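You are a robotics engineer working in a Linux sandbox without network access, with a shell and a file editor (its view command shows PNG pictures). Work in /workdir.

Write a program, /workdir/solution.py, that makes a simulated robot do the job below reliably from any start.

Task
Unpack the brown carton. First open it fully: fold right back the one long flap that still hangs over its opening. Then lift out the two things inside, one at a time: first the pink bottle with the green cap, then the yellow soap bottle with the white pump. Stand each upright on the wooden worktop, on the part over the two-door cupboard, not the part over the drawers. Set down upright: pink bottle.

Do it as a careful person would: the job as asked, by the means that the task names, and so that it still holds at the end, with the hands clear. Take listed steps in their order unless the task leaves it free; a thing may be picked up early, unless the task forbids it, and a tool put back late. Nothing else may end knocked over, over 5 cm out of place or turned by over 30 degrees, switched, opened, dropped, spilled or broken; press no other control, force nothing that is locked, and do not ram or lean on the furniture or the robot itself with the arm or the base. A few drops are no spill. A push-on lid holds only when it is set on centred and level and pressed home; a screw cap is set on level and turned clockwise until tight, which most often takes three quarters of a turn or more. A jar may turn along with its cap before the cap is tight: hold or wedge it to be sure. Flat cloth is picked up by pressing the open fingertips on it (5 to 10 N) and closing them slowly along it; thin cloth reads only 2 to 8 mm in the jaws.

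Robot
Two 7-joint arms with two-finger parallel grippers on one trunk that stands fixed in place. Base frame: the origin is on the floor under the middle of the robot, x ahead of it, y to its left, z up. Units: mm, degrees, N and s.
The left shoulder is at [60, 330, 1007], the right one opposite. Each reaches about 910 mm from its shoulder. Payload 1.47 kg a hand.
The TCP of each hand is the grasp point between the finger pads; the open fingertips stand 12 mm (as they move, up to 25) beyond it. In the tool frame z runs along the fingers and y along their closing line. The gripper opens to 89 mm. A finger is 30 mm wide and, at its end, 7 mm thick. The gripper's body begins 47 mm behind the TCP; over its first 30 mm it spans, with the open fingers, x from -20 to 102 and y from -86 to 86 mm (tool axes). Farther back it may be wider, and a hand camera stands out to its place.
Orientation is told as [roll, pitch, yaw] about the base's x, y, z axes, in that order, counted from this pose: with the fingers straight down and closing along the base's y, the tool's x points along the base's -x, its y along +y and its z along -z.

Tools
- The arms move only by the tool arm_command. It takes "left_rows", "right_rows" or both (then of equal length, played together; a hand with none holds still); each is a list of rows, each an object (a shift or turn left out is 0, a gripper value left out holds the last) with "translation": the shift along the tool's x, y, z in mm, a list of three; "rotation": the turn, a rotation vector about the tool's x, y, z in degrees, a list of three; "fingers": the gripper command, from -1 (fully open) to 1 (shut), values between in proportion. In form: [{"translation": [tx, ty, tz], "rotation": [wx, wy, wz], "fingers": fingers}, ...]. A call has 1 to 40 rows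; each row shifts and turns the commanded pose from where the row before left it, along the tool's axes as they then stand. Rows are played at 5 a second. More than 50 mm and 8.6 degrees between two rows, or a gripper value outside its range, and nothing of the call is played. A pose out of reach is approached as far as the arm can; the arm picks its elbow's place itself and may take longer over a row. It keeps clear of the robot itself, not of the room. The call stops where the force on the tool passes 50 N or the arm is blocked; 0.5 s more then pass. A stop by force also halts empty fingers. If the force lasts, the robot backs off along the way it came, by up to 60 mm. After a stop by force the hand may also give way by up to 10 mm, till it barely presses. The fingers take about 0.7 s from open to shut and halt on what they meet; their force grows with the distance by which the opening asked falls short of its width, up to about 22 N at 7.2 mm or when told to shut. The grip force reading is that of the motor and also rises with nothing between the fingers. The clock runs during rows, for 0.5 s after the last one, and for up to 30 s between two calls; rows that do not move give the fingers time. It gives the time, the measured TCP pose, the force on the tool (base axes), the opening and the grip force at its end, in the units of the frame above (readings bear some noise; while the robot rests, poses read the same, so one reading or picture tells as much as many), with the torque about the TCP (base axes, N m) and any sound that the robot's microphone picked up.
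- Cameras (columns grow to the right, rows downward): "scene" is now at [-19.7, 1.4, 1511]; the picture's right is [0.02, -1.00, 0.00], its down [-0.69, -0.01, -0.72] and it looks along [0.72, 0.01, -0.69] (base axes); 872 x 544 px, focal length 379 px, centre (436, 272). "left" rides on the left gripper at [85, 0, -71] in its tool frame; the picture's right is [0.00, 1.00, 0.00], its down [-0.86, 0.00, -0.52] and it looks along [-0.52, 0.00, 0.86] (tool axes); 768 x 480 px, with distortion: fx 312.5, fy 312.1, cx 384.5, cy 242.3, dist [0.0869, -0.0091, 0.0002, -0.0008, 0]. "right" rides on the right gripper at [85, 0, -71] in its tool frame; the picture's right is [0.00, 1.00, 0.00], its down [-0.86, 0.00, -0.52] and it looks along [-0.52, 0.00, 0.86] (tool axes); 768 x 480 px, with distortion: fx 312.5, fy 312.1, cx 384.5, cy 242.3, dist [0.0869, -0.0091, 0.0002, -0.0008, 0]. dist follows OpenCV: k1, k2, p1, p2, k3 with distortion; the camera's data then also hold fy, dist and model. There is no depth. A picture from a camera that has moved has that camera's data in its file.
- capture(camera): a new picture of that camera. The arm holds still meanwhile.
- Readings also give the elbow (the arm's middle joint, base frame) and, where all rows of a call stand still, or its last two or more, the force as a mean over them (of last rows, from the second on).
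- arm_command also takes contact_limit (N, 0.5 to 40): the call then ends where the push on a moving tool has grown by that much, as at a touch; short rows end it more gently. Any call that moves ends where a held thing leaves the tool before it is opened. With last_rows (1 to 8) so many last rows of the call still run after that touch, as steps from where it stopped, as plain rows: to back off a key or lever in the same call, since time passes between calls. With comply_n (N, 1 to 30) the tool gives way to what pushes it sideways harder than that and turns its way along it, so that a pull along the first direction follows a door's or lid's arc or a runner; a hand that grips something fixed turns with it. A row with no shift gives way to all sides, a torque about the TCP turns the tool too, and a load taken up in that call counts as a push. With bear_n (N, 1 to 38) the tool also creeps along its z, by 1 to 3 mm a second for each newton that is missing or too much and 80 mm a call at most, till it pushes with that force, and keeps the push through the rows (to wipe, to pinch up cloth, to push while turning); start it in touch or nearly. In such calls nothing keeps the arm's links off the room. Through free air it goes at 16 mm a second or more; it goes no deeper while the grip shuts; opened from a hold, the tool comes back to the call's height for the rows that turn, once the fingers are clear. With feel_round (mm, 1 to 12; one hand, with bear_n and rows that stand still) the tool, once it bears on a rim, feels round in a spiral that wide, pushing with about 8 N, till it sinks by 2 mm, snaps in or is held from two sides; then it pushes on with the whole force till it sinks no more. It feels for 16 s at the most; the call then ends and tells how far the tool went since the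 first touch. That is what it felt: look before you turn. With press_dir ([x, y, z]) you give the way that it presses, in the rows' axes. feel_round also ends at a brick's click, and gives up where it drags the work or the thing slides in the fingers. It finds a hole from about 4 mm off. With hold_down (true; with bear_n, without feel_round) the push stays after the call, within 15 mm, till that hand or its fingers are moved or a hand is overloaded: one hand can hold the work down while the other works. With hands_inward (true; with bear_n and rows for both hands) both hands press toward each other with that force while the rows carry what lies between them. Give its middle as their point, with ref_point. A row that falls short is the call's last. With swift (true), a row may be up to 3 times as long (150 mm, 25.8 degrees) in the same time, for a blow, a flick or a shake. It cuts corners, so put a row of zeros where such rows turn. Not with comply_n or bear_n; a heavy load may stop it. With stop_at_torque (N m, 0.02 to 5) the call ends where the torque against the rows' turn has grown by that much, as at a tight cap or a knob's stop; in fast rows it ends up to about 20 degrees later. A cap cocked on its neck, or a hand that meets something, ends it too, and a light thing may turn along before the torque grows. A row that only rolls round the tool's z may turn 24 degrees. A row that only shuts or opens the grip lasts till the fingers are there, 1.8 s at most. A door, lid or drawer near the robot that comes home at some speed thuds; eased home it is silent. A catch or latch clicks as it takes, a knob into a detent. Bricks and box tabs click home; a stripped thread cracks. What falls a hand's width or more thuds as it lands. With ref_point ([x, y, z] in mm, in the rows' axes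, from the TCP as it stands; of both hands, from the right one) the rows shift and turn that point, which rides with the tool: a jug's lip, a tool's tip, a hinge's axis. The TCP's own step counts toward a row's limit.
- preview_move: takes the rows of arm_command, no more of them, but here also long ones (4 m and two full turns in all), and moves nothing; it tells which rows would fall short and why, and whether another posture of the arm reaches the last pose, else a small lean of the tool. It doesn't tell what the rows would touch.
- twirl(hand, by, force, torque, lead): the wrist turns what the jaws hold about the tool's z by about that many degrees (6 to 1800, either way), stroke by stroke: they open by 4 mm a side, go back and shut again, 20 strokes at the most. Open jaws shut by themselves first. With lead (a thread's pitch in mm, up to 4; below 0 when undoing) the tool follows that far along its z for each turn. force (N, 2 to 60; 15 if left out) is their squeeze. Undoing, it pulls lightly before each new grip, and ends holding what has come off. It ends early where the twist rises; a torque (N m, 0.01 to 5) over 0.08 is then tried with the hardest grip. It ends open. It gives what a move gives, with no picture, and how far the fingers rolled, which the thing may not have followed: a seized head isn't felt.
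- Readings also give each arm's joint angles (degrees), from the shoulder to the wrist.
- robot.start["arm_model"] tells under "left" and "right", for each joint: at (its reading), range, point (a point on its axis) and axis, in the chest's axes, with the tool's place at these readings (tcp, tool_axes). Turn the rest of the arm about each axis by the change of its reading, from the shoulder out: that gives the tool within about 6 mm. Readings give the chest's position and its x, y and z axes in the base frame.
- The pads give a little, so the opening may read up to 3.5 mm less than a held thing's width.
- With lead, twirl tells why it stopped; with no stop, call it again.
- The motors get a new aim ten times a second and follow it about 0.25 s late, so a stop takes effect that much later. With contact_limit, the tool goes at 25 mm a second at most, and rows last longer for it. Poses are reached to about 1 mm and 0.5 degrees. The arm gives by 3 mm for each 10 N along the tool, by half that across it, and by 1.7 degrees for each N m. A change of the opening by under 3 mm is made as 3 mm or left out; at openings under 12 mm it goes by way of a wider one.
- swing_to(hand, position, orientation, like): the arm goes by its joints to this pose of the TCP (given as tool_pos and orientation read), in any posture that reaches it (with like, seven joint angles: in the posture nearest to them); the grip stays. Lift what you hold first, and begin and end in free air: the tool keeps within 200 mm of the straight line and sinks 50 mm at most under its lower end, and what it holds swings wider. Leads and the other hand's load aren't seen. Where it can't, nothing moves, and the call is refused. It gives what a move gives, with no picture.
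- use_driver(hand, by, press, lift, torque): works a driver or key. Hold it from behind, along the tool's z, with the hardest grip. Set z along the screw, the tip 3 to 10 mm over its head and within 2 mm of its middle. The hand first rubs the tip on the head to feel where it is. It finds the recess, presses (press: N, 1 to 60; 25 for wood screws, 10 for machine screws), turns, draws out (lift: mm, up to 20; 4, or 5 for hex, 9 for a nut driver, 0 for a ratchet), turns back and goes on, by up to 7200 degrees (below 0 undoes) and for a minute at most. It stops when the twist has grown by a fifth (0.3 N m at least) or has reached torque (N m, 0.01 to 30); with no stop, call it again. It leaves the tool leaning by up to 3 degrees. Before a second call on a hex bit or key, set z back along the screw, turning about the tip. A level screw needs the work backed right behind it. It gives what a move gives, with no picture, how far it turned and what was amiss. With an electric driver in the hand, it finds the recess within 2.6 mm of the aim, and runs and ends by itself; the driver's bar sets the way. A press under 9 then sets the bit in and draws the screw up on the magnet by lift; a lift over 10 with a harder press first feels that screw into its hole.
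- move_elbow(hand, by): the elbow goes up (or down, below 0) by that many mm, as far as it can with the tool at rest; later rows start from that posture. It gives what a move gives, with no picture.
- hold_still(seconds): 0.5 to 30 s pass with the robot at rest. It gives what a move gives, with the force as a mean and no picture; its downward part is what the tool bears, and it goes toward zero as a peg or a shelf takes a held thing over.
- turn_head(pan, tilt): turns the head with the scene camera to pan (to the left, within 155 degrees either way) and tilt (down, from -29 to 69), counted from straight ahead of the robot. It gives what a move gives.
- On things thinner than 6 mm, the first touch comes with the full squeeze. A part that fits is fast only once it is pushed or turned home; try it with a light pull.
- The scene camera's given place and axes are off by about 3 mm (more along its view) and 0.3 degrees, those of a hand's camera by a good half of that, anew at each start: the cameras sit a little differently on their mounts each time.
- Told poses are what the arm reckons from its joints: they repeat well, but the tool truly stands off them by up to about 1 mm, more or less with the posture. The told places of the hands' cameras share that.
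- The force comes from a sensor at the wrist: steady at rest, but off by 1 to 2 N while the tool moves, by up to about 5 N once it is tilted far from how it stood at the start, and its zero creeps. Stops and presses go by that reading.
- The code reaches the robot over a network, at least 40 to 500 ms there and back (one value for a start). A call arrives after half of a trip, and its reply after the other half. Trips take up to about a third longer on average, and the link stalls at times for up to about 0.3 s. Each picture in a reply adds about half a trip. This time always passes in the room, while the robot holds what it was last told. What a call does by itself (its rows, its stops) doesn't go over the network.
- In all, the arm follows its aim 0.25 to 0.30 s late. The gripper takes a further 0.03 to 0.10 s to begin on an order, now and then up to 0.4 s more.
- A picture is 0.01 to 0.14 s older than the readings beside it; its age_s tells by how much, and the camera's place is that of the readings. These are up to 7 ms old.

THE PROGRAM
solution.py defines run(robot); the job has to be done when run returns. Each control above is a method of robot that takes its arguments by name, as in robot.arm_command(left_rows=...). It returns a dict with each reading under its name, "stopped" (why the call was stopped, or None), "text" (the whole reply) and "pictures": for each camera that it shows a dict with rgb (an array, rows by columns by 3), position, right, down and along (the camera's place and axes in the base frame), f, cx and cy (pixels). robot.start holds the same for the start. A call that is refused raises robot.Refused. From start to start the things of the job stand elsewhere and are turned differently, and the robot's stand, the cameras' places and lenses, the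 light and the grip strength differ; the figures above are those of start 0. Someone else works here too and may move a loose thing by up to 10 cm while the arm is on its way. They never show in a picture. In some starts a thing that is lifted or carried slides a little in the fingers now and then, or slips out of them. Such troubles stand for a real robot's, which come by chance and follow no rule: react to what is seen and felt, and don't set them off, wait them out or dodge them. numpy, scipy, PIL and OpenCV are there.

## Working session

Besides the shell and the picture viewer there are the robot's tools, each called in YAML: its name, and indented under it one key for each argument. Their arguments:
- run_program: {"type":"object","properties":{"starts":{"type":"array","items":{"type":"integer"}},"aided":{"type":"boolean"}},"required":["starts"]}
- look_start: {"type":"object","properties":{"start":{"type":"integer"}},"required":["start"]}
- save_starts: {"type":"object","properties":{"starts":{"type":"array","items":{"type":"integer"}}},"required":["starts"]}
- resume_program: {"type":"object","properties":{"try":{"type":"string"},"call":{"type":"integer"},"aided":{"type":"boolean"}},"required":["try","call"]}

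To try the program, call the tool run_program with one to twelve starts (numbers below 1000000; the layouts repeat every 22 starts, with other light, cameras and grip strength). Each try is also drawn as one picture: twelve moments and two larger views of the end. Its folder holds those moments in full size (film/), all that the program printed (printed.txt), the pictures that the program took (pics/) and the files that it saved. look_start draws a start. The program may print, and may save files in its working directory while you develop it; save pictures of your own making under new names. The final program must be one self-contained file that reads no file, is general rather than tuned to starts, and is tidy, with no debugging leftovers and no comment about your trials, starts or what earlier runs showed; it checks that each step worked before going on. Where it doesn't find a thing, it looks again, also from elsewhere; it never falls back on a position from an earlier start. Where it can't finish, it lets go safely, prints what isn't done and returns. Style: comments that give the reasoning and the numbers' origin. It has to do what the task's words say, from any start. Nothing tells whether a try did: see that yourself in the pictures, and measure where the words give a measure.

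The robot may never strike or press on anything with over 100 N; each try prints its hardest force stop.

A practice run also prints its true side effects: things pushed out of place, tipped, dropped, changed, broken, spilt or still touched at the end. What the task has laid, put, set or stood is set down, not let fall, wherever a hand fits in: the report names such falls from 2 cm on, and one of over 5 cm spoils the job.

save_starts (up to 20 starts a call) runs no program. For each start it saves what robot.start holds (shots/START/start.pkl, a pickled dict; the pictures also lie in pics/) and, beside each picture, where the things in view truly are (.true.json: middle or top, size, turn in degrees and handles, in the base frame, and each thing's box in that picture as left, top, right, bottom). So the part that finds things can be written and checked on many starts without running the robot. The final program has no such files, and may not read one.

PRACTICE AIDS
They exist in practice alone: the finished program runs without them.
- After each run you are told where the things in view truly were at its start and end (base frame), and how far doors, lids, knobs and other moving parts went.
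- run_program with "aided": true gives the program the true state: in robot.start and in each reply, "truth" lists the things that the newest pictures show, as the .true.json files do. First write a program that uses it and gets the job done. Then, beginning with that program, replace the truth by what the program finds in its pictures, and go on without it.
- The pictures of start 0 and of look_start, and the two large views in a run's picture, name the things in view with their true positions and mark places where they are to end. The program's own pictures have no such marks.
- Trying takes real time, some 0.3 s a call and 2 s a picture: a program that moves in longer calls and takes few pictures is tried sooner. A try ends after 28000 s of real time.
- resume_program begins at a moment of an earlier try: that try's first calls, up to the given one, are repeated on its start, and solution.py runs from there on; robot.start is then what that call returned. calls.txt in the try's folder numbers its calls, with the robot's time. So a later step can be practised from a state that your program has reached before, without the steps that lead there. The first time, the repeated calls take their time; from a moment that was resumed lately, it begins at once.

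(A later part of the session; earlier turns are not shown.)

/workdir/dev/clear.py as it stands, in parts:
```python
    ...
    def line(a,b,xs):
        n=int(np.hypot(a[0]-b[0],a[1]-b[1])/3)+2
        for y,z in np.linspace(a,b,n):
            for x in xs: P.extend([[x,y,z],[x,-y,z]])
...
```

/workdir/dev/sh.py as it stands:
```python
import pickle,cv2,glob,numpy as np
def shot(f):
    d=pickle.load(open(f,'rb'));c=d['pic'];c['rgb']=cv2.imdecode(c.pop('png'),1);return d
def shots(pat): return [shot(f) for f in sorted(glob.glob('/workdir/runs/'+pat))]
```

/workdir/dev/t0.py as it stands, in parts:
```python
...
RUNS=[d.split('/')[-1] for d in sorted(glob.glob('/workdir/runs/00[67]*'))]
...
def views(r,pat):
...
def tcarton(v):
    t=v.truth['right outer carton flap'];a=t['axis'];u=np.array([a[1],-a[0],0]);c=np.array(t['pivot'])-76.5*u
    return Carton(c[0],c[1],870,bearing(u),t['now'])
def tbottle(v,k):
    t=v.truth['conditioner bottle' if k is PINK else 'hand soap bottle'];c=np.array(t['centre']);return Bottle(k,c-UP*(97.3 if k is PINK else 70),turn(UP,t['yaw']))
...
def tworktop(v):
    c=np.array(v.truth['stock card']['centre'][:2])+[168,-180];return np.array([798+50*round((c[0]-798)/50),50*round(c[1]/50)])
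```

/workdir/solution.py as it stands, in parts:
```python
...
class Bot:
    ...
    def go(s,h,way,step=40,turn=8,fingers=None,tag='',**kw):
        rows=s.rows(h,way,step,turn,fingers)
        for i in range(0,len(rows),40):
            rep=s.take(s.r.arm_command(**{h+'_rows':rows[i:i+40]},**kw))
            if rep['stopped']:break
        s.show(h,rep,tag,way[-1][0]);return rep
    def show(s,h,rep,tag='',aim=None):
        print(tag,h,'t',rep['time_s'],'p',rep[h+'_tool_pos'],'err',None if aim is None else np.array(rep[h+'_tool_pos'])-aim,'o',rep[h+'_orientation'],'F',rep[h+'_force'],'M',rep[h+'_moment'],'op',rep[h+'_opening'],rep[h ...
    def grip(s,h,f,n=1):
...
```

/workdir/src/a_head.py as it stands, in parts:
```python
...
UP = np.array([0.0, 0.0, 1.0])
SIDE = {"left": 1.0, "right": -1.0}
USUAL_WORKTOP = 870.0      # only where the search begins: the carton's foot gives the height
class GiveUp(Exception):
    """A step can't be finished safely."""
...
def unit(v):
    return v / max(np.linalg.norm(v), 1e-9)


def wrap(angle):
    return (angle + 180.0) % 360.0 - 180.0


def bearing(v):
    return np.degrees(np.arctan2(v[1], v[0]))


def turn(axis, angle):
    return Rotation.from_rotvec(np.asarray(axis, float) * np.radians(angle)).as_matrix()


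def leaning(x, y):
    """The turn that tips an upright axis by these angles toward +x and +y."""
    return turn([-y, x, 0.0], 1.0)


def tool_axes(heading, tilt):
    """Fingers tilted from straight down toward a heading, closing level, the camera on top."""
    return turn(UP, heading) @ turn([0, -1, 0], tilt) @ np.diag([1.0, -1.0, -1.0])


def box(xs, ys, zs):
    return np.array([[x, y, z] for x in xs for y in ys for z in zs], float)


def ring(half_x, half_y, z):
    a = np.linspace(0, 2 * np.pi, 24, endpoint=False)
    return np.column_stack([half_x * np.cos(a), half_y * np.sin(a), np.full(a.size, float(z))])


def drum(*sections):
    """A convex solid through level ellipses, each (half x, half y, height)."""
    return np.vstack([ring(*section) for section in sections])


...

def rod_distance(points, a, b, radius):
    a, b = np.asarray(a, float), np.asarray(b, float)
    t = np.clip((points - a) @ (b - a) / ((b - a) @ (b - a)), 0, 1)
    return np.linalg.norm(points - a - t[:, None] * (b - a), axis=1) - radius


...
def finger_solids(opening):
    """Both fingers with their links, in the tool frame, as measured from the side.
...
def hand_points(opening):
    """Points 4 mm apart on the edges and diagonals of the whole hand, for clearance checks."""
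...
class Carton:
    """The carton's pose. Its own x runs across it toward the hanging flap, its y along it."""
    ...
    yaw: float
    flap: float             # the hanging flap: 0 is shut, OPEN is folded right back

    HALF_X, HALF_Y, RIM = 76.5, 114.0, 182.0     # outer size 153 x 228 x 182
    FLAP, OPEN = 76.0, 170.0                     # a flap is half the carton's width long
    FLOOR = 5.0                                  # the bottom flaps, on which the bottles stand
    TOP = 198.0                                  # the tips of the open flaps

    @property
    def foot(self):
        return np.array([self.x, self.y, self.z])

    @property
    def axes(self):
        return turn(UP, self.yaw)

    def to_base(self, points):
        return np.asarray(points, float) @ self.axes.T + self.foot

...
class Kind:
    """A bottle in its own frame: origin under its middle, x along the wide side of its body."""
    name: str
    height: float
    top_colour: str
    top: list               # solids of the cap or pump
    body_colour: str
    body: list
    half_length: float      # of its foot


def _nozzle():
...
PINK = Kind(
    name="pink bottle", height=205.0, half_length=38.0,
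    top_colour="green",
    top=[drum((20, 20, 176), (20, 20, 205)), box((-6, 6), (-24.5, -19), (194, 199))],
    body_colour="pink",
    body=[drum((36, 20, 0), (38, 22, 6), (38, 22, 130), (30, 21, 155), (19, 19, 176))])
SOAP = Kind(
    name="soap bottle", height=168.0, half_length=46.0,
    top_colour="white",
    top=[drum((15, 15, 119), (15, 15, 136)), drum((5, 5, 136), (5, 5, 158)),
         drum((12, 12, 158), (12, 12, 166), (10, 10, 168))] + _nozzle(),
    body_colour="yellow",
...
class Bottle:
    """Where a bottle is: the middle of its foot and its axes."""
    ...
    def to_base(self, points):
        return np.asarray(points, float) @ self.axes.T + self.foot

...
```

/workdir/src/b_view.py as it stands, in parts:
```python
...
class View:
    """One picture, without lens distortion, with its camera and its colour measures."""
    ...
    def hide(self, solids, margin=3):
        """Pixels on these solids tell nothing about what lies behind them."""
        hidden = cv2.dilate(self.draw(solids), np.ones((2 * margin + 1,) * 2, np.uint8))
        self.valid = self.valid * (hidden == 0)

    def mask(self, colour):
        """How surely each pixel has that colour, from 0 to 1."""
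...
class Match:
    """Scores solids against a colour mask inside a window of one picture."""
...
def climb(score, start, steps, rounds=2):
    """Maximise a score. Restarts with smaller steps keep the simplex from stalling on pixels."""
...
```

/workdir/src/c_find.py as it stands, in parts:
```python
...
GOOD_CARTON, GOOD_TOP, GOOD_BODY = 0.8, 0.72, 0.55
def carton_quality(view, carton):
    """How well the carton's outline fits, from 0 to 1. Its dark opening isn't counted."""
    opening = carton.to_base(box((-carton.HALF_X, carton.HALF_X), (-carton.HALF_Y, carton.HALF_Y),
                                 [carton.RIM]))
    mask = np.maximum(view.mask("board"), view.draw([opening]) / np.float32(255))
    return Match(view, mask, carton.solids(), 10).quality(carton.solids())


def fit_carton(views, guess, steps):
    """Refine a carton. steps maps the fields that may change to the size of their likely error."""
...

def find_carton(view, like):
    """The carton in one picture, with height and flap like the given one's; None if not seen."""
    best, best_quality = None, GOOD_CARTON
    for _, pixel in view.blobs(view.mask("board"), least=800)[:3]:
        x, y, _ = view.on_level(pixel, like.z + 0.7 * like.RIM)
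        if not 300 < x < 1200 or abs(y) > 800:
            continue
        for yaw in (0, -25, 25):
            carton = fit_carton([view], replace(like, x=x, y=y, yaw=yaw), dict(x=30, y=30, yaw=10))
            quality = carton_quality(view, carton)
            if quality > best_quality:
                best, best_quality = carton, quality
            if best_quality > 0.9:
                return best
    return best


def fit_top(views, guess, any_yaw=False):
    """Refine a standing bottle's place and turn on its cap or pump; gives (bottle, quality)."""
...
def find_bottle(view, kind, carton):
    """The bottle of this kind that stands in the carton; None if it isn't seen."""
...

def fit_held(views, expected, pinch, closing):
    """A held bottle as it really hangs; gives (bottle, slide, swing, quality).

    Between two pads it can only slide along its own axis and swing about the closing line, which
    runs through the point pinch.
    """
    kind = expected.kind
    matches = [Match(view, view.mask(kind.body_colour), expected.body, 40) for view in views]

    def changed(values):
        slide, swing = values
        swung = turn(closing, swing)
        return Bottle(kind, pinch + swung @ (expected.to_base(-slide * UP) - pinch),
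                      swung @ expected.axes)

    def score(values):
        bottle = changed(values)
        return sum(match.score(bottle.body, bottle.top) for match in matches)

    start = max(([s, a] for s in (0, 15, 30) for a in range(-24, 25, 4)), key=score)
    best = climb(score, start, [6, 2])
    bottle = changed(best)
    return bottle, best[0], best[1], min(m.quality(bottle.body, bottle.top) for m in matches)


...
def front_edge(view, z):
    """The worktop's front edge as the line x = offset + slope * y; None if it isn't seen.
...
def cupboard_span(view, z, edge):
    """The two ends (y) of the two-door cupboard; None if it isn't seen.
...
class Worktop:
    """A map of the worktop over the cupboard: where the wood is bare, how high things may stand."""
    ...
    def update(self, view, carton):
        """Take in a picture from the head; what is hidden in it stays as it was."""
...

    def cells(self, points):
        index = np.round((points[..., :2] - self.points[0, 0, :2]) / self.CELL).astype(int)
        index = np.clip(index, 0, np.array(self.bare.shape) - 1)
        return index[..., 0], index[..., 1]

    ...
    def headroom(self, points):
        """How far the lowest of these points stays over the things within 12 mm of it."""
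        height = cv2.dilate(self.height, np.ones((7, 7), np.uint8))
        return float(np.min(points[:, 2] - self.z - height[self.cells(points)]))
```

```bash
cd /workdir; cat > src/d_arm.py <<'E'
# ---------------------------------------------------------------------------------------------
# The arms
# ---------------------------------------------------------------------------------------------

FULL_OPENING = 88.7
# From the arm model: the wrist's middle lies 247 behind the TCP and 76 off the tool's axis, and
# the outstretched arm holds it 649 from the shoulder. 636 leaves the elbow a little bent.
WRIST_BACK, WRIST_ASIDE, STRETCH = 246.7, 76.0, 636.0


class Arm:
    """One arm. A pose is (position of the TCP, matrix with the tool's axes as columns)."""

    def __init__(self, robot, readings, name):
        self.robot, self.readings, self.name = robot, readings, name
        self.shoulder = np.array(readings["chest position"]) + (60, 330 * SIDE[name], 0)

    @property
    def position(self):
        return np.array(self.readings[self.name + "_tool_pos"], float)

    @property
    def axes(self):
        told = Rotation.from_euler("xyz", self.readings[self.name + "_orientation"], degrees=True)
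        return told.as_matrix() @ np.diag([-1.0, 1.0, -1.0])

    @property
    def opening(self):
        return self.readings[self.name + "_opening"]

    def fingers(self):
        return [solid @ self.axes.T + self.position for solid in finger_solids(self.opening)]

    def solids(self):
        """The whole arm, generously, as it hides things from the head."""
        ball = drum((0.6, 0.6, -0.85), (1, 1, -0.3), (1, 1, 0.3), (0.6, 0.6, 0.85))
        joints = [self.shoulder + 90 * ball, self.readings[self.name + "_elbow"] + 90 * ball,
                  self.position - WRIST_BACK * self.axes[:, 2] + 115 * ball,
                  self.position + self.axes @ (20, 0, -90) + 95 * ball]
        return [np.vstack(link) for link in zip(joints, joints[1:])] + self.fingers()

    def reaches(self, position, axes):
        span = position - WRIST_BACK * axes[:, 2] - self.shoulder
        along = span @ axes[:, 2]
        return np.hypot(along, np.linalg.norm(span - along * axes[:, 2]) - WRIST_ASIDE) < STRETCH

    def play(self, rows, **options):
        """Play any number of rows; tells why the arm stopped early, or None."""
        for first in range(0, len(rows), 40):
            self.readings.update(self.robot.arm_command(
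                **{self.name + "_rows": rows[first:first + 40]}, **options))
            if self.readings["stopped"]:
                break
        return self.readings["stopped"]

    def move(self, poses, step=40.0, opening=None, **options):
        """Go straight from pose to pose, by up to step mm and 8 degrees a row."""
        here, axes = self.position, self.axes
        rows = []
        for there, new_axes in poses:
            spin = Rotation.from_matrix(axes.T @ new_axes).as_rotvec(degrees=True)
            count = int(max(np.linalg.norm(there - here) / step, np.linalg.norm(spin) / 8)) + 1
            for _ in range(count):
                rows.append({"translation": ((there - here) @ axes / count).tolist(),
                             "rotation": (spin / count).tolist()})
                axes = axes @ turn(spin, 1 / count)
            here = there
        if opening is not None:
            rows[0]["fingers"] = 1 - 2 * opening / FULL_OPENING
        return self.play(rows, **options)

    def travel(self, poses, **options):
        """A move through free air, which has to arrive."""
        stopped = self.move(poses, **options)
        if stopped or np.linalg.norm(self.position - poses[-1][0]) > 15:
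            raise GiveUp(f"the {self.name} hand didn't get there: {stopped or 'out of reach'}")

    def set_opening(self, opening):
        self.play([{"fingers": 1 - 2 * opening / FULL_OPENING}] * 2)

    def back_off(self, distance, **options):
        """Draw the fingers back the way they point."""
        return self.move([(self.position - distance * self.axes[:, 2], self.axes)], 20, **options)

    def resting_place(self):
        """Ahead of the shoulder, over everything on the worktop and out of the head's view."""
        return self.shoulder + (270, 70 * SIDE[self.name], 243)

    def get_ready(self):
        """Roll the camera to the far side, where it stays on top as the fingers tilt forward."""
        self.travel([(self.resting_place(), self.axes)])
        # The last joint has room for the half turn only this way round.
        roll = -SIDE[self.name] * (180 + SIDE[self.name] * wrap(180 - bearing(self.axes[:, 0])))
        self.play([{"rotation": [0, 0, roll / 9]}] * 9)
        self.rest()

    def rest(self):
        place = self.resting_place()
        risen = self.position + np.clip(place[2] - 60 - self.position[2], 0, None) * UP
        first = [(risen, self.axes)] if self.reaches(risen, self.axes) else []
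        self.travel(first + [(place, tool_axes(0, 30))])


# ---------------------------------------------------------------------------------------------
# Planning: how to take hold of a bottle, how to carry it and where to stand it
# ---------------------------------------------------------------------------------------------

@dataclass
class Grip:
    """How a kind of bottle is taken. Only its top is in reach of the fingers in the carton."""
    kind: Kind
    hand: str               # the one on the bottle's side of the carton
    headings: tuple         # of the fingers, from the bottle's x axis, the best first
    tilts: range            # of the fingers, from straight down, the best first
    height: float           # of the pinched point over the bottle's foot
    pinch: tuple            # where that point lies in the tool frame
    width: float            # of the part that is pinched
    opening: float          # on the way in
    play: float             # how far the bottle can slide before it leaves the pads


# The cap is pinched from the side, well away from the tab that flips its lid.
PINK_GRIP = Grip(PINK, "left", headings=(-52, -62, -75, 55, 70, 128, 118, 105, -125, -110),
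                 tilts=range(35, 61, 3), height=187, pinch=(2, 0, 17), width=40, opening=70, play=26)
# The collar is pinched, not the head, which is the pump; the spout lies between the fingers. They
# open only a little, as their knuckles come close to the carton's wall.
SOAP_GRIP = Grip(SOAP, "right", headings=(50, 43, 35, 27, 20, 230, 215, 200),
                 tilts=range(12, 35, 2), height=129, pinch=(-6, 0, 18), width=30, opening=42, play=46)

STAND_OFF = 60.0            # the last look is taken this far back along the fingers


def plan_grasp(arm, grip, bottle, carton):
    """The pose in which to shut the fingers: in reach, and with the hand clear of the board."""
    hand = hand_points(grip.opening)
    pinch = bottle.to_base(grip.height * UP)
    options = []
    for rank, offset in enumerate(grip.headings):
        if abs(wrap(bottle.yaw + offset - bearing(pinch - arm.shoulder))) > 65:
            continue        # the wrist would have to bend back on itself
        for tilt in grip.tilts:
            axes = tool_axes(bottle.yaw + offset, tilt)
            way = [pinch - axes @ grip.pinch - back * axes[:, 2] for back in (0, 30, STAND_OFF)]
            if all(arm.reaches(position, axes) for position in way):
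                gap = min(carton.distance(hand @ axes.T + position).min() for position in way)
                if gap > -2:        # the models are that much on the safe side
                    options.append((min(gap, 6) - 0.5 * rank - 0.1 * tilt, (way[0], axes)))
    if not options:
        raise GiveUp(f"there's no room for the fingers at the {grip.kind.name}")
    return max(options, key=lambda option: option[0])[1]


class Hold:
    """A bottle as it sits in a hand."""

    def __init__(self, arm, grip, bottle, pose):
        position, axes = pose
        self.arm, self.grip = arm, grip
        self.as_taken = Bottle(bottle.kind, (bottle.foot - position) @ axes, axes.T @ bottle.axes)
        self.slide = self.swing = 0.0

    @property
    def firm(self):
        """Is anything between the fingers? The thinnest part that they can catch is 24 wide."""
        return 18 < self.arm.opening < self.grip.width + 6

    def in_tool(self):
        return slid(self.as_taken, self.slide, self.swing, self.grip.height, np.array([0, 1, 0]))

    def in_base(self, bottle):
        arm = self.arm
        return Bottle(bottle.kind, arm.position + arm.axes @ bottle.foot, arm.axes @ bottle.axes)

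    @property
    def bottle(self):
        return self.in_base(self.in_tool())

    def upright(self, foot, yaw, lean=np.eye(3)):
        """The tool's pose that has the bottle's foot there."""
        held = self.in_tool()
        axes = lean @ turn(UP, yaw) @ held.axes.T
        return foot - axes @ held.foot, axes

    def carried(self, foot, yaw):
        """As upright, but leaning toward the shoulder by the least that brings it into reach."""
        away = foot - self.arm.shoulder
        pivot = unit(np.cross(away, UP))
        for angle in np.arange(0, 30, 0.5):
            # Leaning lowers the foot's edge, which is made up for.
            raised = foot + self.grip.kind.half_length * np.sin(np.radians(angle)) * UP
            pose = self.upright(raised, yaw, turn(pivot, angle))
            if self.arm.reaches(*pose):
                break
        return pose

    def way(self, start, end, yaws):
        """Poses 25 mm apart that take the foot along a straight line, turning it between yaws."""
        shares = np.linspace(0, 1, int(np.linalg.norm(end - start) / 25) + 2)[1:]
        return [self.carried(start + k * (end - start), yaws[0] + k * wrap(yaws[1] - yaws[0]))
                for k in shares]


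def plan_place(hold, worktop, carton):
    """Where to stand the bottle, as (foot, yaw): on bare wood, with room all round it."""
    arm, grip, kind = hold.arm, hold.grip, hold.grip.kind
    room = worktop.room(carton)
    points = worktop.points[::2, ::2][room[::2, ::2] > 30]
    outline = ring(kind.half_length, kind.half_width, 0)
    yaw_from_heading = -bearing(hold.in_tool().axes.T @ (np.array([1.0, 0.0, 0.0])
                                                         + np.array([0.0, 0.0, 1.0])))
    options = []
    for point in points:
        # The wrist is at ease with the fingers pointing away from the shoulder.
        ease = bearing(point - arm.shoulder)
        for aside in (0, 20, -20, 40, -40):
            yaw = ease + aside + yaw_from_heading
            if arm.reaches(*hold.upright(point + 50 * UP, yaw)):
                margin = room[worktop.cells(point + outline @ turn(UP, yaw).T)].min()
                distance = np.linalg.norm(point - arm.shoulder)
                if margin >= 8:
                    options.append((min(margin, 35) - 0.05 * abs(aside) - 0.1 * distance,
                                    point, yaw))
    hand = hand_points(grip.opening + 14)
    for _, foot, yaw in sorted(options, key=lambda option: -option[0]):
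        position, axes = hold.upright(foot, yaw)
        shifts = [0 * UP, 40 * UP, 80 * UP, -STAND_OFF * axes[:, 2]]
        swept = np.vstack([hand @ axes.T + position + shift for shift in shifts])
        if worktop.headroom(swept) > 10 and carton.distance(swept).min() > 10:
            return foot, yaw
    raise GiveUp(f"there's no free place in reach for the {kind.name}")


E
cat > src/e_job.py <<'E'
# ---------------------------------------------------------------------------------------------
# The job
# ---------------------------------------------------------------------------------------------

HEAD_TILT = 42.0            # shows the worktop, the fronts under it and a lifted bottle
FOLDED_BACK = 155.0         # the flap's stop is at 170, and its angle is measured to about 8
ATTEMPTS = 5


class Job:
    def __init__(self, robot):
        self.robot, self.readings = robot, dict(robot.start)
        self.arms = {name: Arm(robot, self.readings, name) for name in SIDE}
        # At the start the hand cameras see much of the worktop, which gives their colour casts.
        self.casts = {name: View(robot.start["pictures"][name]).cast for name in SIDE}
        self.head_error = np.zeros(3)
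        self.carton = Carton(0, 0, USUAL_WORKTOP, 0, 35)
        self.worktop = None
        self.hold = None            # while the fingers are shut on a bottle
        self.taken_from = None      # that bottle as it stood in the carton
        self.placed = []
        self.to_do = ["open the carton"] + [f"stand the {k.name} on the worktop" for k in (PINK, SOAP)]

    def do(self):
        for arm in self.arms.values():
            arm.get_ready()
        self.search_carton()
        self.open_carton()
        self.to_do.pop(0)
        for grip in (PINK_GRIP, SOAP_GRIP):
            self.unpack(grip)
            self.to_do.pop(0)
        self.check_result()

    # ----- Looking -----

    def look(self, camera):
        view = View(self.robot.capture(camera=camera)["pictures"][camera], self.casts.get(camera))
        self.casts[camera] = view.cast
        if camera == "scene":
            view.origin -= self.head_error
        else:
            view.hide(self.arms[camera].fingers())
        return view

    def head_views(self):
        """A picture straight ahead and, as long as more are asked for, from other directions."""
        for pan, tilt in ((0, HEAD_TILT), (20, HEAD_TILT + 8), (-20, HEAD_TILT - 8)):
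            if np.abs(np.array(self.readings["head pan, tilt"]) - (pan, tilt)).max() > 1:
                self.readings.update(self.robot.turn_head(pan=pan, tilt=tilt))
            yield self.look("scene")

    def search_carton(self):
        """Find the carton roughly: with the head, or failing that with a hand from above."""
        for view in self.head_views():
            if self.see_carton(view):
                return
        for arm in self.arms.values():
            arm.travel([(arm.shoulder + (420, -200 * SIDE[arm.name], 300), tool_axes(0, 60))])
            view = self.look(arm.name)
            arm.rest()
            if self.see_carton(view):
                return
        raise GiveUp("the carton can't be found")

    def see_carton(self, view, free_height=False):
        """Bring the carton's place up to date from this picture; tells whether it shows in it."""
        steps = dict(x=6, y=6, yaw=2, **(dict(z=5) if free_height else {}))
        carton = fit_carton([view], self.carton, steps)
        if carton_quality(view, carton) < GOOD_CARTON:
            carton = find_carton(view, self.carton)
            if carton is None:
                return False
        self.carton = carton
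        return True

    def measure_carton(self, arm):
        """Look down on the carton until it is seen where it was expected; gives the picture."""
        for _ in range(ATTEMPTS):
            expected = self.carton
            arm.travel([(expected.to_base([-50, -10, 360]), tool_axes(expected.yaw + 20, 55))],
                       opening=FULL_OPENING)
            view = self.look(arm.name)
            if not self.see_carton(view, free_height=True):
                arm.rest()
                self.search_carton()
            elif np.linalg.norm(self.carton.foot - expected.foot) < 30:
                return view
        raise GiveUp("the carton can't be measured")

    def align_head(self, view):
        """The hand camera is near and the head far, so what they differ by is the head's error."""
        error = fit_carton([view], self.carton, dict(x=5, y=5)).foot - self.carton.foot
        if np.linalg.norm(error) < 20:
            self.head_error += error
            view.origin -= error

    def survey(self):
        """Map the worktop and check on the carton, with both arms at rest."""
        for view in self.head_views():
            if not self.see_carton(view):
                continue
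            edge = front_edge(view, self.carton.z)
            span = edge and cupboard_span(view, self.carton.z, edge)
            if span:
                self.worktop = Worktop(self.carton.z, edge, span)
            if self.worktop:
                self.worktop.update(view, self.carton)
                return view
        raise GiveUp("the carton or the cupboard can't be made out")

    # ----- The flap -----

    def open_carton(self):
        arm = self.arms["right"]
        for _ in range(ATTEMPTS):
            self.measure_carton(arm)
            if not self.push_flap(arm):
                continue
            self.carton = replace(self.carton, flap=Carton.OPEN)
            from_above = self.measure_carton(arm)
            arm.rest()
            from_head = next(self.head_views())
            self.align_head(from_head)
            self.carton = fit_flap([from_above, from_head], self.carton)
            if self.carton.flap > FOLDED_BACK:
                self.carton = replace(self.carton, flap=Carton.OPEN)
                return
        raise GiveUp("the flap won't fold back")

    def push_flap(self, arm):
        """Sweep the flap over with the shut fingertips; False if the carton has moved meanwhile.

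        The fingers come from behind it, between the two bottles, and follow its arc, so that they
        don't rub on it and drag the light carton along.
        """
        carton = self.carton
        axes = tool_axes(carton.yaw + 20, 55)
        corners = box((-15, 15), (-7, 7), [24]) @ axes.T
        hinge, out = carton.to_base([carton.HALF_X, -8, carton.RIM + 2]), carton.axes[:, 0]

        def against(angle, radius=52):
            """The pose with a fingertip's corner on the inner face, two thirds of the way up."""
            a = np.radians(angle)
            along, normal = np.sin(a) * UP - np.cos(a) * out, np.cos(a) * UP + np.sin(a) * out
            return hinge + radius * along - 1.5 * normal - corners[np.argmax(corners @ normal)], axes

        first = max(carton.flap - 15, 20)
        start = against(first, 60)[0]
        arm.travel([(start - 30 * out - 70 * axes[:, 2], axes)], opening=0)
        if (not self.see_carton(self.look(arm.name))
                or np.linalg.norm(self.carton.foot - carton.foot) > 8):
            return False
        sweep = [against(angle) for angle in np.arange(first + 10, 161, 10)]
        if not (arm.move([(start - 20 * out + 10 * UP, axes), (start, axes)], step=15)
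                or sweep and arm.move(sweep, step=12)):
            # The carton slides at 3 N, so the flap's stop is felt for with less.
            arm.move([against(carton.OPEN + 6)], step=1.5, contact_limit=2)
        arm.travel([(arm.position + 40 * UP - 10 * out, axes)])
        return True

    # ----- The bottles -----

    def unpack(self, grip):
        arm = self.arms[grip.hand]
        self.survey()
        for attempt in range(ATTEMPTS):
            found = self.reach_for(arm, grip)
            if found is None:
                continue
            bottle, pose = found
            place = plan_place(Hold(arm, grip, bottle, pose), self.worktop, self.carton)
            if not self.take(arm, grip, bottle, pose) or not self.lift():
                self.release()
                continue
            # One slide can be 20 mm long. With less than that left, take a fresh hold.
            if grip.play - self.hold.slide < 20 and attempt < 2:
                print(f"The {grip.kind.name} slid in the fingers; setting it back for a new hold.")
                self.put_back()
                continue
            self.deliver(*place)
            return
        raise GiveUp(f"the {grip.kind.name} can't be got out of the carton")

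    def look_inside(self, arm, grip):
        """Find a bottle in the carton from above, trying several sides; gives (bottle, picture)."""
        for aside, back in ((0, 50), (-25, 90), (25, 20)):
            carton = self.carton
            axes = tool_axes(carton.yaw + grip.headings[0] + aside, 50)
            position = carton.to_base([0, 50 * SIDE[arm.name], 0]) - back * axes[:, 2]
            position[2] = carton.z + 330
            arm.travel([(position, axes)], opening=grip.opening)
            view = self.look(arm.name)
            if not self.see_carton(view):
                arm.rest()
                self.survey()
                continue
            bottle = find_bottle(view, grip.kind, self.carton)
            if bottle is not None:
                return bottle, view
        raise GiveUp(f"the {grip.kind.name} isn't seen standing in the carton")

    def reach_for(self, arm, grip):
        """Bring the hand up to the bottle; gives (bottle, grasp), or None if it has moved."""
        bottle, from_above = self.look_inside(arm, grip)
        position, axes = plan_grasp(arm, grip, bottle, self.carton)
        arm.travel([(position - STAND_OFF * axes[:, 2], axes)])
        close_up = self.look(arm.name)
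        seen, quality = fit_top([close_up], bottle)
        if quality < GOOD_TOP or np.linalg.norm(seen.foot - bottle.foot) > 7:
            arm.back_off(40)
            return None
        bottle, _ = fit_top([from_above, close_up], seen)
        return bottle, (bottle.to_base(grip.height * UP) - axes @ grip.pinch, axes)

    def take(self, arm, grip, bottle, pose):
        """Go in by feel and shut the fingers; tells whether they hold the part that was meant."""
        self.hold, self.taken_from = Hold(arm, grip, bottle, pose), bottle
        arm.move([pose], step=10, contact_limit=3)
        if np.linalg.norm(arm.position - pose[0]) > 6:
            return False
        self.hold = Hold(arm, grip, bottle, (arm.position, arm.axes))
        arm.set_opening(0)
        return abs(arm.opening - grip.width) < 4

    @property
    def carrying_height(self):
        """Of the foot: over the flaps' tips by more than one slide."""
        return self.carton.z + Carton.TOP + 25

    def lift(self):
        """Raise the bottle straight out of the carton; tells whether it's still in the hand."""
        hold, stood = self.hold, self.taken_from
        eased = stood.foot + 15 * UP
        top = np.append(stood.foot[:2], self.carrying_height)
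        stopped = hold.arm.move([hold.carried(stood.foot + 7 * UP, stood.yaw),
                                 hold.carried(eased, stood.yaw)]
                                + hold.way(eased, top, (stood.yaw, stood.yaw)))
        if not hold.firm:
            print(f"The {stood.kind.name} slipped out of the fingers; taking it again.")
            return False
        if stopped:
            self.put_back()
            return False
        self.see_hold()
        return True

    def see_hold(self):
        """Measure with the head how the bottle hangs in the fingers; gives the picture."""
        hold, view = self.hold, self.look("scene")
        view.hide(hold.arm.fingers(), margin=1)
        slide, swing, quality = fit_held(view, hold.in_base(hold.as_taken), hold.grip.height,
                                         hold.arm.axes[:, 1])
        if quality > GOOD_BODY:
            # Less than 7 mm and 4 degrees is within the error of this measure.
            hold.slide = slide if slide > 7 else 0.0
            hold.swing = swing if abs(swing) > 4 else 0.0
        return view

    def carry(self, poses):
        stopped = self.hold.arm.move(poses)
        if not self.hold.firm:
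            raise GiveUp(f"the {self.hold.grip.kind.name} fell out of the fingers")
        if stopped:
            raise GiveUp(f"the {self.hold.grip.kind.name} met something on its way: {stopped}")

    def carry_over(self, foot, yaw):
        """Take the bottle at carrying height to over that place."""
        now = self.hold.bottle
        start, end = (np.append(p[:2], self.carrying_height) for p in (now.foot, foot))
        self.carry([self.hold.carried(start, now.yaw)] + self.hold.way(start, end, (now.yaw, yaw)))

    def deliver(self, foot, yaw):
        hold, arm = self.hold, self.hold.arm
        for _ in range(ATTEMPTS):
            self.carry_over(foot, yaw)
            # Someone may have put a thing on the place since it was chosen.
            view = self.see_hold()
            view.hide(arm.solids() + hold.bottle.body + self.carton.solids(), margin=6)
            self.worktop.update(view, self.carton)
            if self.worktop.room(self.carton)[self.worktop.cells(foot)] > hold.grip.kind.half_width:
                if self.set_down(foot, yaw):
                    break
                self.worktop.block(foot)
            foot, yaw = plan_place(hold, self.worktop, self.carton)
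        else:
            raise GiveUp(f"no place on the worktop takes the {hold.grip.kind.name}")
        expected = Bottle(hold.grip.kind, np.append(hold.bottle.foot[:2], foot[2]), turn(UP, yaw))
        self.release(wider=14)
        # From this near, a cap or pump looks right only if it is at its standing height. The
        # white pump hardly stands out from the pale wood, hence the low bar.
        bottle, quality = fit_top([self.look(arm.name)], expected)
        arm.rest()
        if quality < 0.45 and not any(stands(view, expected) for view in self.head_views()):
            raise GiveUp(f"the {bottle.kind.name} isn't standing where it was put")
        self.placed.append(bottle if quality >= 0.45 else expected)

    def set_down(self, foot, yaw):
        """Lower the bottle until it touches; False if it does so on something in the way."""
        hold, arm = self.hold, self.hold.arm
        # 40 mm is twice the longest slide, so only the part below that has to be felt for.
        above = np.append(foot[:2], hold.bottle.foot[2])
        self.carry(hold.way(above, foot + 40 * UP, (yaw, yaw)))
        for _ in range(4):
            self.see_hold()
            gap = hold.bottle.foot[2] - foot[2]
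            if hold.bottle.tilt > 3 and gap > 15:
                self.carry([hold.carried(foot + gap * UP, yaw)])
            # The arm stops 0.25 s late, so the last millimetres go at 6 mm a second.
            heights = [*np.arange(gap - 3, 10, -3.0), *np.arange(min(gap, 10), min(gap, 0) - 12, -1.2)]
            touched = arm.move([hold.carried(foot + h * UP, yaw) for h in heights], contact_limit=2.5)
            left = hold.bottle.foot[2] - foot[2]
            if not hold.firm or touched and left < 10:
                return True
        return False

    def put_back(self):
        """Stand the bottle where it was taken from, and let go."""
        stood = self.taken_from
        if np.linalg.norm((self.hold.bottle.foot - stood.foot)[:2]) > 25:
            self.carry_over(stood.foot, stood.yaw)
        self.set_down(stood.foot, stood.yaw)
        self.release()

    def release(self, wider=0):
        if self.hold is not None:
            hold, self.hold = self.hold, None
            hold.arm.set_opening(hold.grip.opening + wider)
            hold.arm.back_off(STAND_OFF + 10)

    # ----- The end -----

    def check_result(self):
        for bottle in self.placed:
            if not any(stands(view, bottle) for view in self.head_views()):
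                self.to_do.append(f"stand the {bottle.kind.name} on the worktop")
        if self.to_do:
            raise GiveUp("it is no longer seen standing where it was put")

    def let_go(self):
        """After a failure: stand what is held back in the carton and take the hands away."""
        steps = [self.release] + [arm.rest for arm in self.arms.values()]
        if self.hold is not None and self.hold.firm:
            steps.insert(0, self.put_back)
        for step in steps:
            try:
                step()
            except (GiveUp, self.robot.Refused) as trouble:
                print(f"While letting go: {trouble}.")


def run(robot):
    job = Job(robot)
    try:
        job.do()
        print("Done: the carton is open and both bottles stand on the worktop over the cupboard.")
    except (GiveUp, robot.Refused) as trouble:
        job.let_go()
        print(f"Stopped, as {trouble}. Not done: {'; '.join(job.to_do)}.")
E
python - <<'E'
s=open('src/c_find.py').read()
a=s.index('def fit_held');b=s.index('# -----',a)
s=s[:a]+'''def fit_held(view, as_taken, height, closing):
    """How a held bottle has slid and swung since it was taken; gives (slide, swing, quality)."""
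    match = Match(view, view.mask(as_taken.kind.body_colour), as_taken.body, 40)

    def score(values):
        bottle = slid(as_taken, *values, height, closing)
        return match.score(bottle.body, bottle.top)

    start = max(([s, a] for s in (0, 15, 30) for a in range(-24, 25, 4)), key=score)
    slide, swing = climb(score, start, [6, 2])
    bottle = slid(as_taken, slide, swing, height, closing)
    return slide, swing, match.quality(bottle.body, bottle.top)


def stands(view, expected):
    """Does the bottle's body show upright at about this place?"""
    match = Match(view, view.mask(expected.kind.body_colour), expected.body, 60)

    def shifted(values):
        bottle = replace(expected, foot=expected.foot + (*values, 0))
        return bottle.body, bottle.top

    best = climb(lambda values: match.score(*shifted(values)), [0, 0], [10, 10])
    return np.linalg.norm(best) < 30 and match.quality(*shifted(best)) > GOOD_BODY


'''+s[b:]
s=s.replace('''def find_carton(''','''def fit_flap(views, carton):
    """Measure the flap's angle. From one side two angles look alike, so it takes two pictures."""
    matches = [Match(view, view.mask("board"), carton.solids(), 70) for view in views]
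    tried = [replace(carton, flap=angle) for angle in range(24, 181, 3)]
    return max(tried, key=lambda c: sum(match.score(c.solids()) for match in matches))


def find_carton(''')
s=s.replace('''    def cells(self, points):''','''    def block(self, point):
        """Note that something was felt here."""
        self.inside &= np.linalg.norm(self.points - point, axis=2) > 50

    def cells(self, points):''')
open('src/c_find.py','w').write(s)
s=open('src/a_head.py').read()
s=s.replace("    half_length: float      # of its foot\n","    half_length: float      # of its foot\n    half_width: float\n").replace("half_length=38.0,","half_length=38.0, half_width=22.0,").replace("half_length=46.0,","half_length=46.0, half_width=31.0,")
s=s.rstrip('\n')+'''


def slid(bottle, slide, swing, height, closing):
    """A bottle, pinched at that height, after it has slid down and swung about the closing line.

    Between two flat pads it can do little else.
    """
    pinch, swung = bottle.to_base(height * UP), turn(closing, swing)
    return Bottle(bottle.kind, pinch + swung @ (bottle.to_base(-slide * UP) - pinch),
                  swung @ bottle.axes)


'''
import re
a=s.index('    @property\n    def crown');b=s.index('    @property\n    def yaw')
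s=s[:a]+s[b:]
a=s.index('def leaning');b=s.index('def tool_axes');s=s[:a]+s[b:]
a=s.index('def rod_distance');b=s.index('# -----',a);s=s[:a]+s[b:]
open('src/a_head.py','w').write(s)
s=open('src/d_arm.py').read()
s=s.replace('''    yaw_from_heading = -bearing(hold.in_tool().axes.T @ (np.array([1.0, 0.0, 0.0])
                                                         + np.array([0.0, 0.0, 1.0])))
''','''    yaw_from_heading = -bearing(hold.upright(UP, 0)[1][:, 0])
''')
open('src/d_arm.py','w').write(s)
E
cat > dev/logwrap.py <<'E'


# ---- dev logging ----
_run = run
def run(robot):
    import sys, time
    np.set_printoptions(precision=1, suppress=True, linewidth=250)
    log = open('log.txt', 'w', buffering=1)
    def who():
        f = sys._getframe(2); n = []
        while f and len(n) < 4:
            if f.f_code.co_name not in ('play', 'move', 'travel', 'look', 'w', 'run', 'do'): n.append(f.f_code.co_name)
            f = f.f_back
        return '<'.join(n[:2])
    class R:
        start = robot.start; Refused = robot.Refused
        def __getattr__(s, name):
            def w(**k):
                r = getattr(robot, name)(**k)
                h = 'left' if 'left_rows' in k else 'right' if 'right_rows' in k else None
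                if h: print(who(), h[0], len(k[h + '_rows']), 't', r['time_s'], r[h + '_tool_pos'], r[h + '_orientation'], 'F', r[h + '_force'], 'op', r[h + '_opening'], 'q', np.round(r[h + '_joint angles']).astype(int), (r['stopped'] or '')[:110], file=log)
                else: print(who(), name, k, file=log)
                return r
            return w
    def spy(name, show):
        f = globals()[name]
        def w(*a, **k):
            t = time.process_time(); r = f(*a, **k); print('    ', name, show(r, *a), f'{time.process_time() - t:.2f}s', file=log); return r
        globals()[name] = w
    B = lambda b: None if b is None else f'{b.foot} yaw {b.yaw:.1f}'
    C = lambda c: None if c is None else np.array([c.x, c.y, c.z, c.yaw, c.flap])
    spy('carton_quality', lambda r, v, c: f'{C(c)} {r:.2f}')
    spy('fit_flap', lambda r, *a: C(r))
    spy('fit_top', lambda r, *a: f'{B(r[0])} {r[1]:.2f}')
    spy('fit_held', lambda r, *a: np.round(r, 2).tolist())
    spy('stands', lambda r, *a: r)
    spy('front_edge', lambda r, *a: np.round(r, 2).tolist() if r else r)
    spy('cupboard_span', lambda r, *a: np.array(r))
    spy('plan_grasp', lambda r, arm, g, b, c: f'{r[0]} heading {bearing(r[1][:, 0]):.0f} tilt {np.degrees(np.arccos(-r[1][2, 2])):.0f} gap {c.distance(hand_points(g.opening) @ r[1].T + r[0]).min():.1f}')
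    spy('plan_place', lambda r, h, w, c: f'{r[0]} yaw {r[1]:.0f} room {w.room(c)[w.cells(r[0])]:.0f}')
    _run(R())
E
cat > dev/build.sh <<'E'
#!/bin/bash
cd /workdir; python - "$@" <<'P'
import glob,sys
parts=[open(f).read().strip('\n') for f in sorted(glob.glob('src/[a-e]_*.py'))]
s='\n\n\n'.join(parts)+'\n'
for f in sys.argv[1:]: s+=open(f'dev/{f}.py').read()
open('solution.py','w').write(s);compile(s,'solution.py','exec');print(len(s.split('\n')),'lines')
P
E
chmod +x dev/build.sh; dev/build.sh logwrap; python -m pyflakes solution.py 2>&1 | head
cat > /tmp/t8.py <<'E'
exec(open('/workdir/dev/t0.py').read());exec(open('/workdir/src/d_arm.py').read())
import time
for r in RUNS:
    v=views(r,'04_*')[0];c=tcarton(v);e=front_edge(v,c.z);W=Worktop(c.z,e,cupboard_span(v,c.z,e));W.update(v,c);o=''
    for g in(PINK_GRIP,SOAP_GRIP):
        arm=Arm(None,v.read,g.hand);b=tbottle(v,g.kind);t0=time.time();p,R=plan_grasp(arm,g,b,c);t1=time.time();h=Hold(arm,g,b,(p,R));f,y=plan_place(h,W,c);t2=time.time()
        top=h.carried(b.foot+218*UP,0);lean=np.degrees(np.arccos((top[1]@h.in_tool().axes)[2,2]))
        o+=f' | hd {bearing(R[:,0]):.0f} tilt {np.degrees(np.arccos(-R[2,2])):.0f} gap {c.distance(hand_points(g.opening)@R.T+p).min():.1f} lean {lean:.0f} spot {f[:2]-tworktop(v)+[798,0]} yaw {y:.0f} room {W.room(c)[W.cells(f)]:.0f} {t1-t0:.1f} {t2-t1:.1f}'
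    print(r.ljust(12),o)
E
python /tmp/t8.py
```

```text
1255 lines
python3.13: No module named pyflakes
006_start11   | hd -52 tilt 35 gap 17.1 lean 0 spot [582. 333.] yaw 52 room 68 0.1 0.2 | hd 50 tilt 12 gap 10.5 lean 3 spot [ 582. -379.] yaw -75 room 64 0.3 0.2
006_start18   | hd -52 tilt 35 gap 17.1 lean 13 spot [575. 309.] yaw 55 room 67 0.2 0.5 | hd 50 tilt 14 gap 9.0 lean 16 spot [ 583. -355.] yaw -67 room 68 0.4 0.3
006_start21   | hd -52 tilt 35 gap 17.1 lean 14 spot [582. 306.] yaw 55 room 67 0.1 0.4 | hd 50 tilt 22 gap 2.7 lean 16 spot [ 590. -366.] yaw -48 room 76 0.3 0.5
006_start9    | hd -52 tilt 35 gap 17.1 lean 8 spot [584. 314.] yaw 56 room 66 0.2 0.4 | hd 50 tilt 22 gap 2.7 lean 16 spot [ 592. -366.] yaw -48 room 76 0.2 0.4
007_start1    | hd -52 tilt 35 gap 17.1 lean 6 spot [584. 301.] yaw 54 room 63 0.2 0.3 | hd 50 tilt 12 gap 10.5 lean 14 spot [ 592. -363.] yaw -48 room 76 0.3 0.3
007_start10   | hd -52 tilt 35 gap 17.1 lean nan spot [579.1 310. ] yaw 55 room 67 0.2 0.2 | hd 50 tilt 12 gap 10.5 lean 5 spot [ 579.1 -378. ] yaw -30 room 52 0.3 0.3
007_start12   | hd -52 tilt 35 gap 17.1 lean 12 spot [588. 306.] yaw 55 room 68 0.1 0.3 | hd 50 tilt 16 gap 7.5 lean 15 spot [ 596. -366.] yaw -49 room 76 0.3 0.3
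007_start2    | hd -52 tilt 35 gap 17.1 lean 6 spot [586. 331.] yaw 52 room 68 0.1 0.3 | hd 50 tilt 12 gap 10.5 lean 10 spot [ 594. -373.] yaw -55 room 76 0.3 0.2
007_start3    | hd -52 tilt 35 gap 17.1 lean 8 spot [588. 305.] yaw 54 room 67 0.1 0.2 | hd 50 tilt 12 gap 10.5 lean 16 spot [ 596. -375.] yaw -50 room 76 0.4 0.2
007_start4    | hd -52 tilt 35 gap 17.1 lean 3 spot [575.1 306. ] yaw 55 room 68 0.2 0.3 | hd 50 tilt 12 gap 10.5 lean 11 spot [ 599.1 -366. ] yaw -29 room 76 0.4 0.3
007_start5    | hd -52 tilt 35 gap 17.1 lean nan spot [571.2 301. ] yaw 54 room 65 0.1 0.2 | hd 50 tilt 12 gap 10.5 lean 6 spot [ 579.2 -355. ] yaw -7 room 68 0.4 0.4
007_start6    | hd -52 tilt 35 gap 17.1 lean nan spot [576. 303.] yaw 55 room 64 0.2 0.2 | hd 50 tilt 12 gap 10.5 lean 5 spot [ 576. -377.] yaw -50 room 65 0.3 0.2
007_start7    | hd -52 tilt 35 gap 17.1 lean 4 spot [566. 337.] yaw 64 room 60 0.2 0.3 | hd 50 tilt 12 gap 10.5 lean 16 spot [ 582. -359.] yaw -42 room 76 0.4 0.3
007_start8    | hd -52 tilt 35 gap 17.1 lean 8 spot [580. 306.] yaw 55 room 63 0.1 0.3 | hd 50 tilt 20 gap 4.3 lean 17 spot [ 588. -366.] yaw -48 room 76 0.2 0.3/tmp/t8.py:7: RuntimeWarning: invalid value encountered in arccos
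  top=h.carried(b.foot+218*UP,0);lean=np.degrees(np.arccos((top[1]@h.in_tool().axes)[2,2]))
```

run_program:
  starts: [11,21,7]

```text
start 11: the program ran to its end; ended at 98 s after 58 calls; force stops 0; side effects: none; picture: runs/008_start11/film.png
truly, at the start (base frame, mm): right outer carton flap middle [648.0, -100.0, 1076.0], turned to 35.0 degrees (shut 0.0, open 170.0); conditioner bottle middle [602.0, -50.0, 972.0], turned 0.0 degrees; hand soap bottle middle [602.0, -150.0, 945.0], turned 0.0 degrees; left outer carton flap middle [488.0, -100.0, 1060.0], turned to 170.0 degrees (shut 0.0, open 170.0); front inner carton flap middle [602.0, -251.0, 1056.0], turned to 170.0 degrees (shut 0.0, open 170.0); soap pump middle [596.0, -154.0, 1033.0], slid to -0.0 (shut 0.0, open 13.0); rear inner carton flap middle [602.0, 51.0, 1056.0], turned to 170.0 degrees (shut 0.0, open 170.0); conditioner bottle flip lid middle [602.0, -50.0, 1075.0], turned to -0.0 degrees (shut 0.0, open 150.0); printed carton middle [602.0, -100.0, 961.0], turned 0.0 degrees
truly, at the end (base frame, mm): right outer carton flap middle [716.0, -100.0, 1060.0], turned to 170.0 degrees (shut 0.0, open 170.0); conditioner bottle middle [577.0, 332.0, 967.0], turned 53.0 degrees; supply cupboard worktop top [798.0, 0.0, 870.0], turned -90.0 degrees; hand soap bottle middle [550.0, -344.0, 940.0], turned -83.0 degrees; conditioner bottle flip lid middle [577.0, 331.0, 1070.0], turned to -0.0 degrees (shut 0.0, open 150.0); soap pump middle [546.0, -339.0, 1028.0], slid to -0.0 (shut 0.0, open 13.0); front inner carton flap middle [602.0, -251.0, 1056.0], turned to 170.0 degrees (shut 0.0, open 170.0); left outer carton flap middle [488.0, -100.0, 1060.0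], turned to 170.0 degrees (shut 0.0, open 170.0)
truly, parts that move: right outer carton flap turns from 0 (shut) to 170 (open) degrees: 35 at the start, 35 to 170 on the way, 170 at the end; left outer carton flap turns from 0 (shut) to 170 (open) degrees: 170 at the start, 170 to 170 on the way, 170 at the end; front inner carton flap turns from 0 (shut) to 170 (open) degrees: 170 at the start, 170 to 170 on the way, 170 at the end; soap pump slides from 0 (shut) to 13 (open) mm: -0 at the start, -0 to -0 on the way, -0 at the end; rear inner carton flap turns from 0 (shut) to 170 (open) degrees: 170 at the start, 170 to 170 on the way, 170 at the end; conditioner bottle flip lid turns from 0 (shut) to 150 (open) degrees: -0 at the start, -0 to -0 on the way, -0 at the end; spray bottle trigger turns from 0 (shut) to 20 (open) degrees: -0 at the start, -0 to -0 on the way, -0 at the end; print key slides from 0 (shut) to 2 (open) mm: -0 at the start, -0 to -0 on the way, -0 at the end
Done: the carton is open and both bottles stand on the worktop over the cupboard.

start 21: the program ran to its end; ended at 120 s after 64 calls; force stops 0; side effects: none; picture: runs/008_start21/film.png
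truly, at the start (base frame, mm): right outer carton flap middle [805.0, -50.0, 1076.0], turned to 35.0 degrees (shut 0.0, open 170.0); conditioner bottle middle [759.0, 0.0, 972.0], turned 0.0 degrees; hand soap bottle middle [759.0, -100.0, 945.0], turned 0.0 degrees; left outer carton flap middle [645.0, -50.0, 1060.0], turned to 170.0 degrees (shut 0.0, open 170.0)
truly, at the end (base frame, mm): right outer carton flap middle [873.0, -50.0, 1060.0], turned to 170.0 degrees (shut 0.0, open 170.0); conditioner bottle middle [568.0, 354.0, 967.0], turned 58.0 degrees; supply cupboard worktop top [798.0, 50.0, 870.0], turned -90.0 degrees; hand soap bottle middle [579.0, -316.0, 940.0], turned -48.0 degrees; conditioner bottle flip lid middle [568.0, 354.0, 1070.0], turned to -0.0 degrees (shut 0.0, open 150.0); soap pump middle [572.0, -315.0, 1028.0], slid to -0.0 (shut 0.0, open 13.0)
truly, parts that move: right outer carton flap turns from 0 (shut) to 170 (open) degrees: 35 at the start, 35 to 170 on the way, 170 at the end; left outer carton flap turns from 0 (shut) to 170 (open) degrees: 170 at the start, 170 to 170 on the way, 170 at the end; conditioner bottle flip lid turns from 0 (shut) to 150 (open) degrees: -0 at the start, -0 to -0 on the way, -0 at the end; soap pump slides from 0 (shut) to 13 (open) mm: -0 at the start, -0 to -0 on the way, -0 at the end; front inner carton flap turns from 0 (shut) to 170 (open) degrees: 170 at the start, 170 to 170 on the way, 170 at the end; rear inner carton flap turns from 0 (shut) to 170 (open) degrees: 170 at the start, 170 to 170 on the way, 170 at the end; spray bottle trigger turns from 0 (shut) to 20 (open) degrees: -0 at the start, -0 to -0 on the way, -0 at the end; print key slides from 0 (shut) to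 2 (open) mm: -0 at the start, -0 to -0 on the way, -0 at the end
Stopped, as it is no longer seen standing where it was put. Not done: stand the soap bottle on the worktop.

start 7: the program ran to its end; ended at 100 s after 58 calls; force stops 0; side effects: none; picture: runs/008_start7/film.png
truly, at the start (base frame, mm): right outer carton flap middle [732.0, 0.0, 1076.0], turned to 35.0 degrees (shut 0.0, open 170.0); conditioner bottle middle [686.0, 50.0, 972.0], turned 0.0 degrees; hand soap bottle middle [686.0, -50.0, 945.0], turned 0.0 degrees; left outer carton flap middle [572.0, 0.0, 1060.0], turned to 170.0 degrees (shut 0.0, open 170.0); front inner carton flap middle [686.0, -151.0, 1056.0], turned to 170.0 degrees (shut 0.0, open 170.0); rear inner carton flap middle [686.0, 151.0, 1056.0], turned to 170.0 degrees (shut 0.0, open 170.0); soap pump middle [680.0, -54.0, 1033.0], slid to -0.0 (shut 0.0, open 13.0); conditioner bottle flip lid middle [686.0, 50.0, 1075.0], turned to -0.0 degrees (shut 0.0, open 150.0)
truly, at the end (base frame, mm): right outer carton flap middle [800.0, 0.0, 1060.0], turned to 170.0 degrees (shut 0.0, open 170.0); conditioner bottle middle [567.0, 430.0, 967.0], turned 74.0 degrees; supply cupboard worktop top [798.0, 100.0, 870.0], turned -90.0 degrees; hand soap bottle middle [590.0, -268.0, 940.0], turned -42.0 degrees; conditioner bottle flip lid middle [567.0, 430.0, 1070.0], turned to -0.0 degrees (shut 0.0, open 150.0); soap pump middle [583.0, -267.0, 1028.0], slid to -0.0 (shut 0.0, open 13.0)
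truly, parts that move: right outer carton flap turns from 0 (shut) to 170 (open) degrees: 35 at the start, 35 to 170 on the way, 170 at the end; left outer carton flap turns from 0 (shut) to 170 (open) degrees: 170 at the start, 170 to 170 on the way, 170 at the end; front inner carton flap turns from 0 (shut) to 170 (open) degrees: 170 at the start, 170 to 170 on the way, 170 at the end; rear inner carton flap turns from 0 (shut) to 170 (open) degrees: 170 at the start, 170 to 170 on the way, 170 at the end; soap pump slides from 0 (shut) to 13 (open) mm: -0 at the start, -0 to -0 on the way, -0 at the end; conditioner bottle flip lid turns from 0 (shut) to 150 (open) degrees: -0 at the start, -0 to -0 on the way, -0 at the end; spray bottle trigger turns from 0 (shut) to 20 (open) degrees: -0 at the start, -0 to -0 on the way, -0 at the end; print key slides from 0 (shut) to 2 (open) mm: -0 at the start, -0 to -0 on the way, -0 at the end
Done: the carton is open and both bottles stand on the worktop over the cupboard.
```

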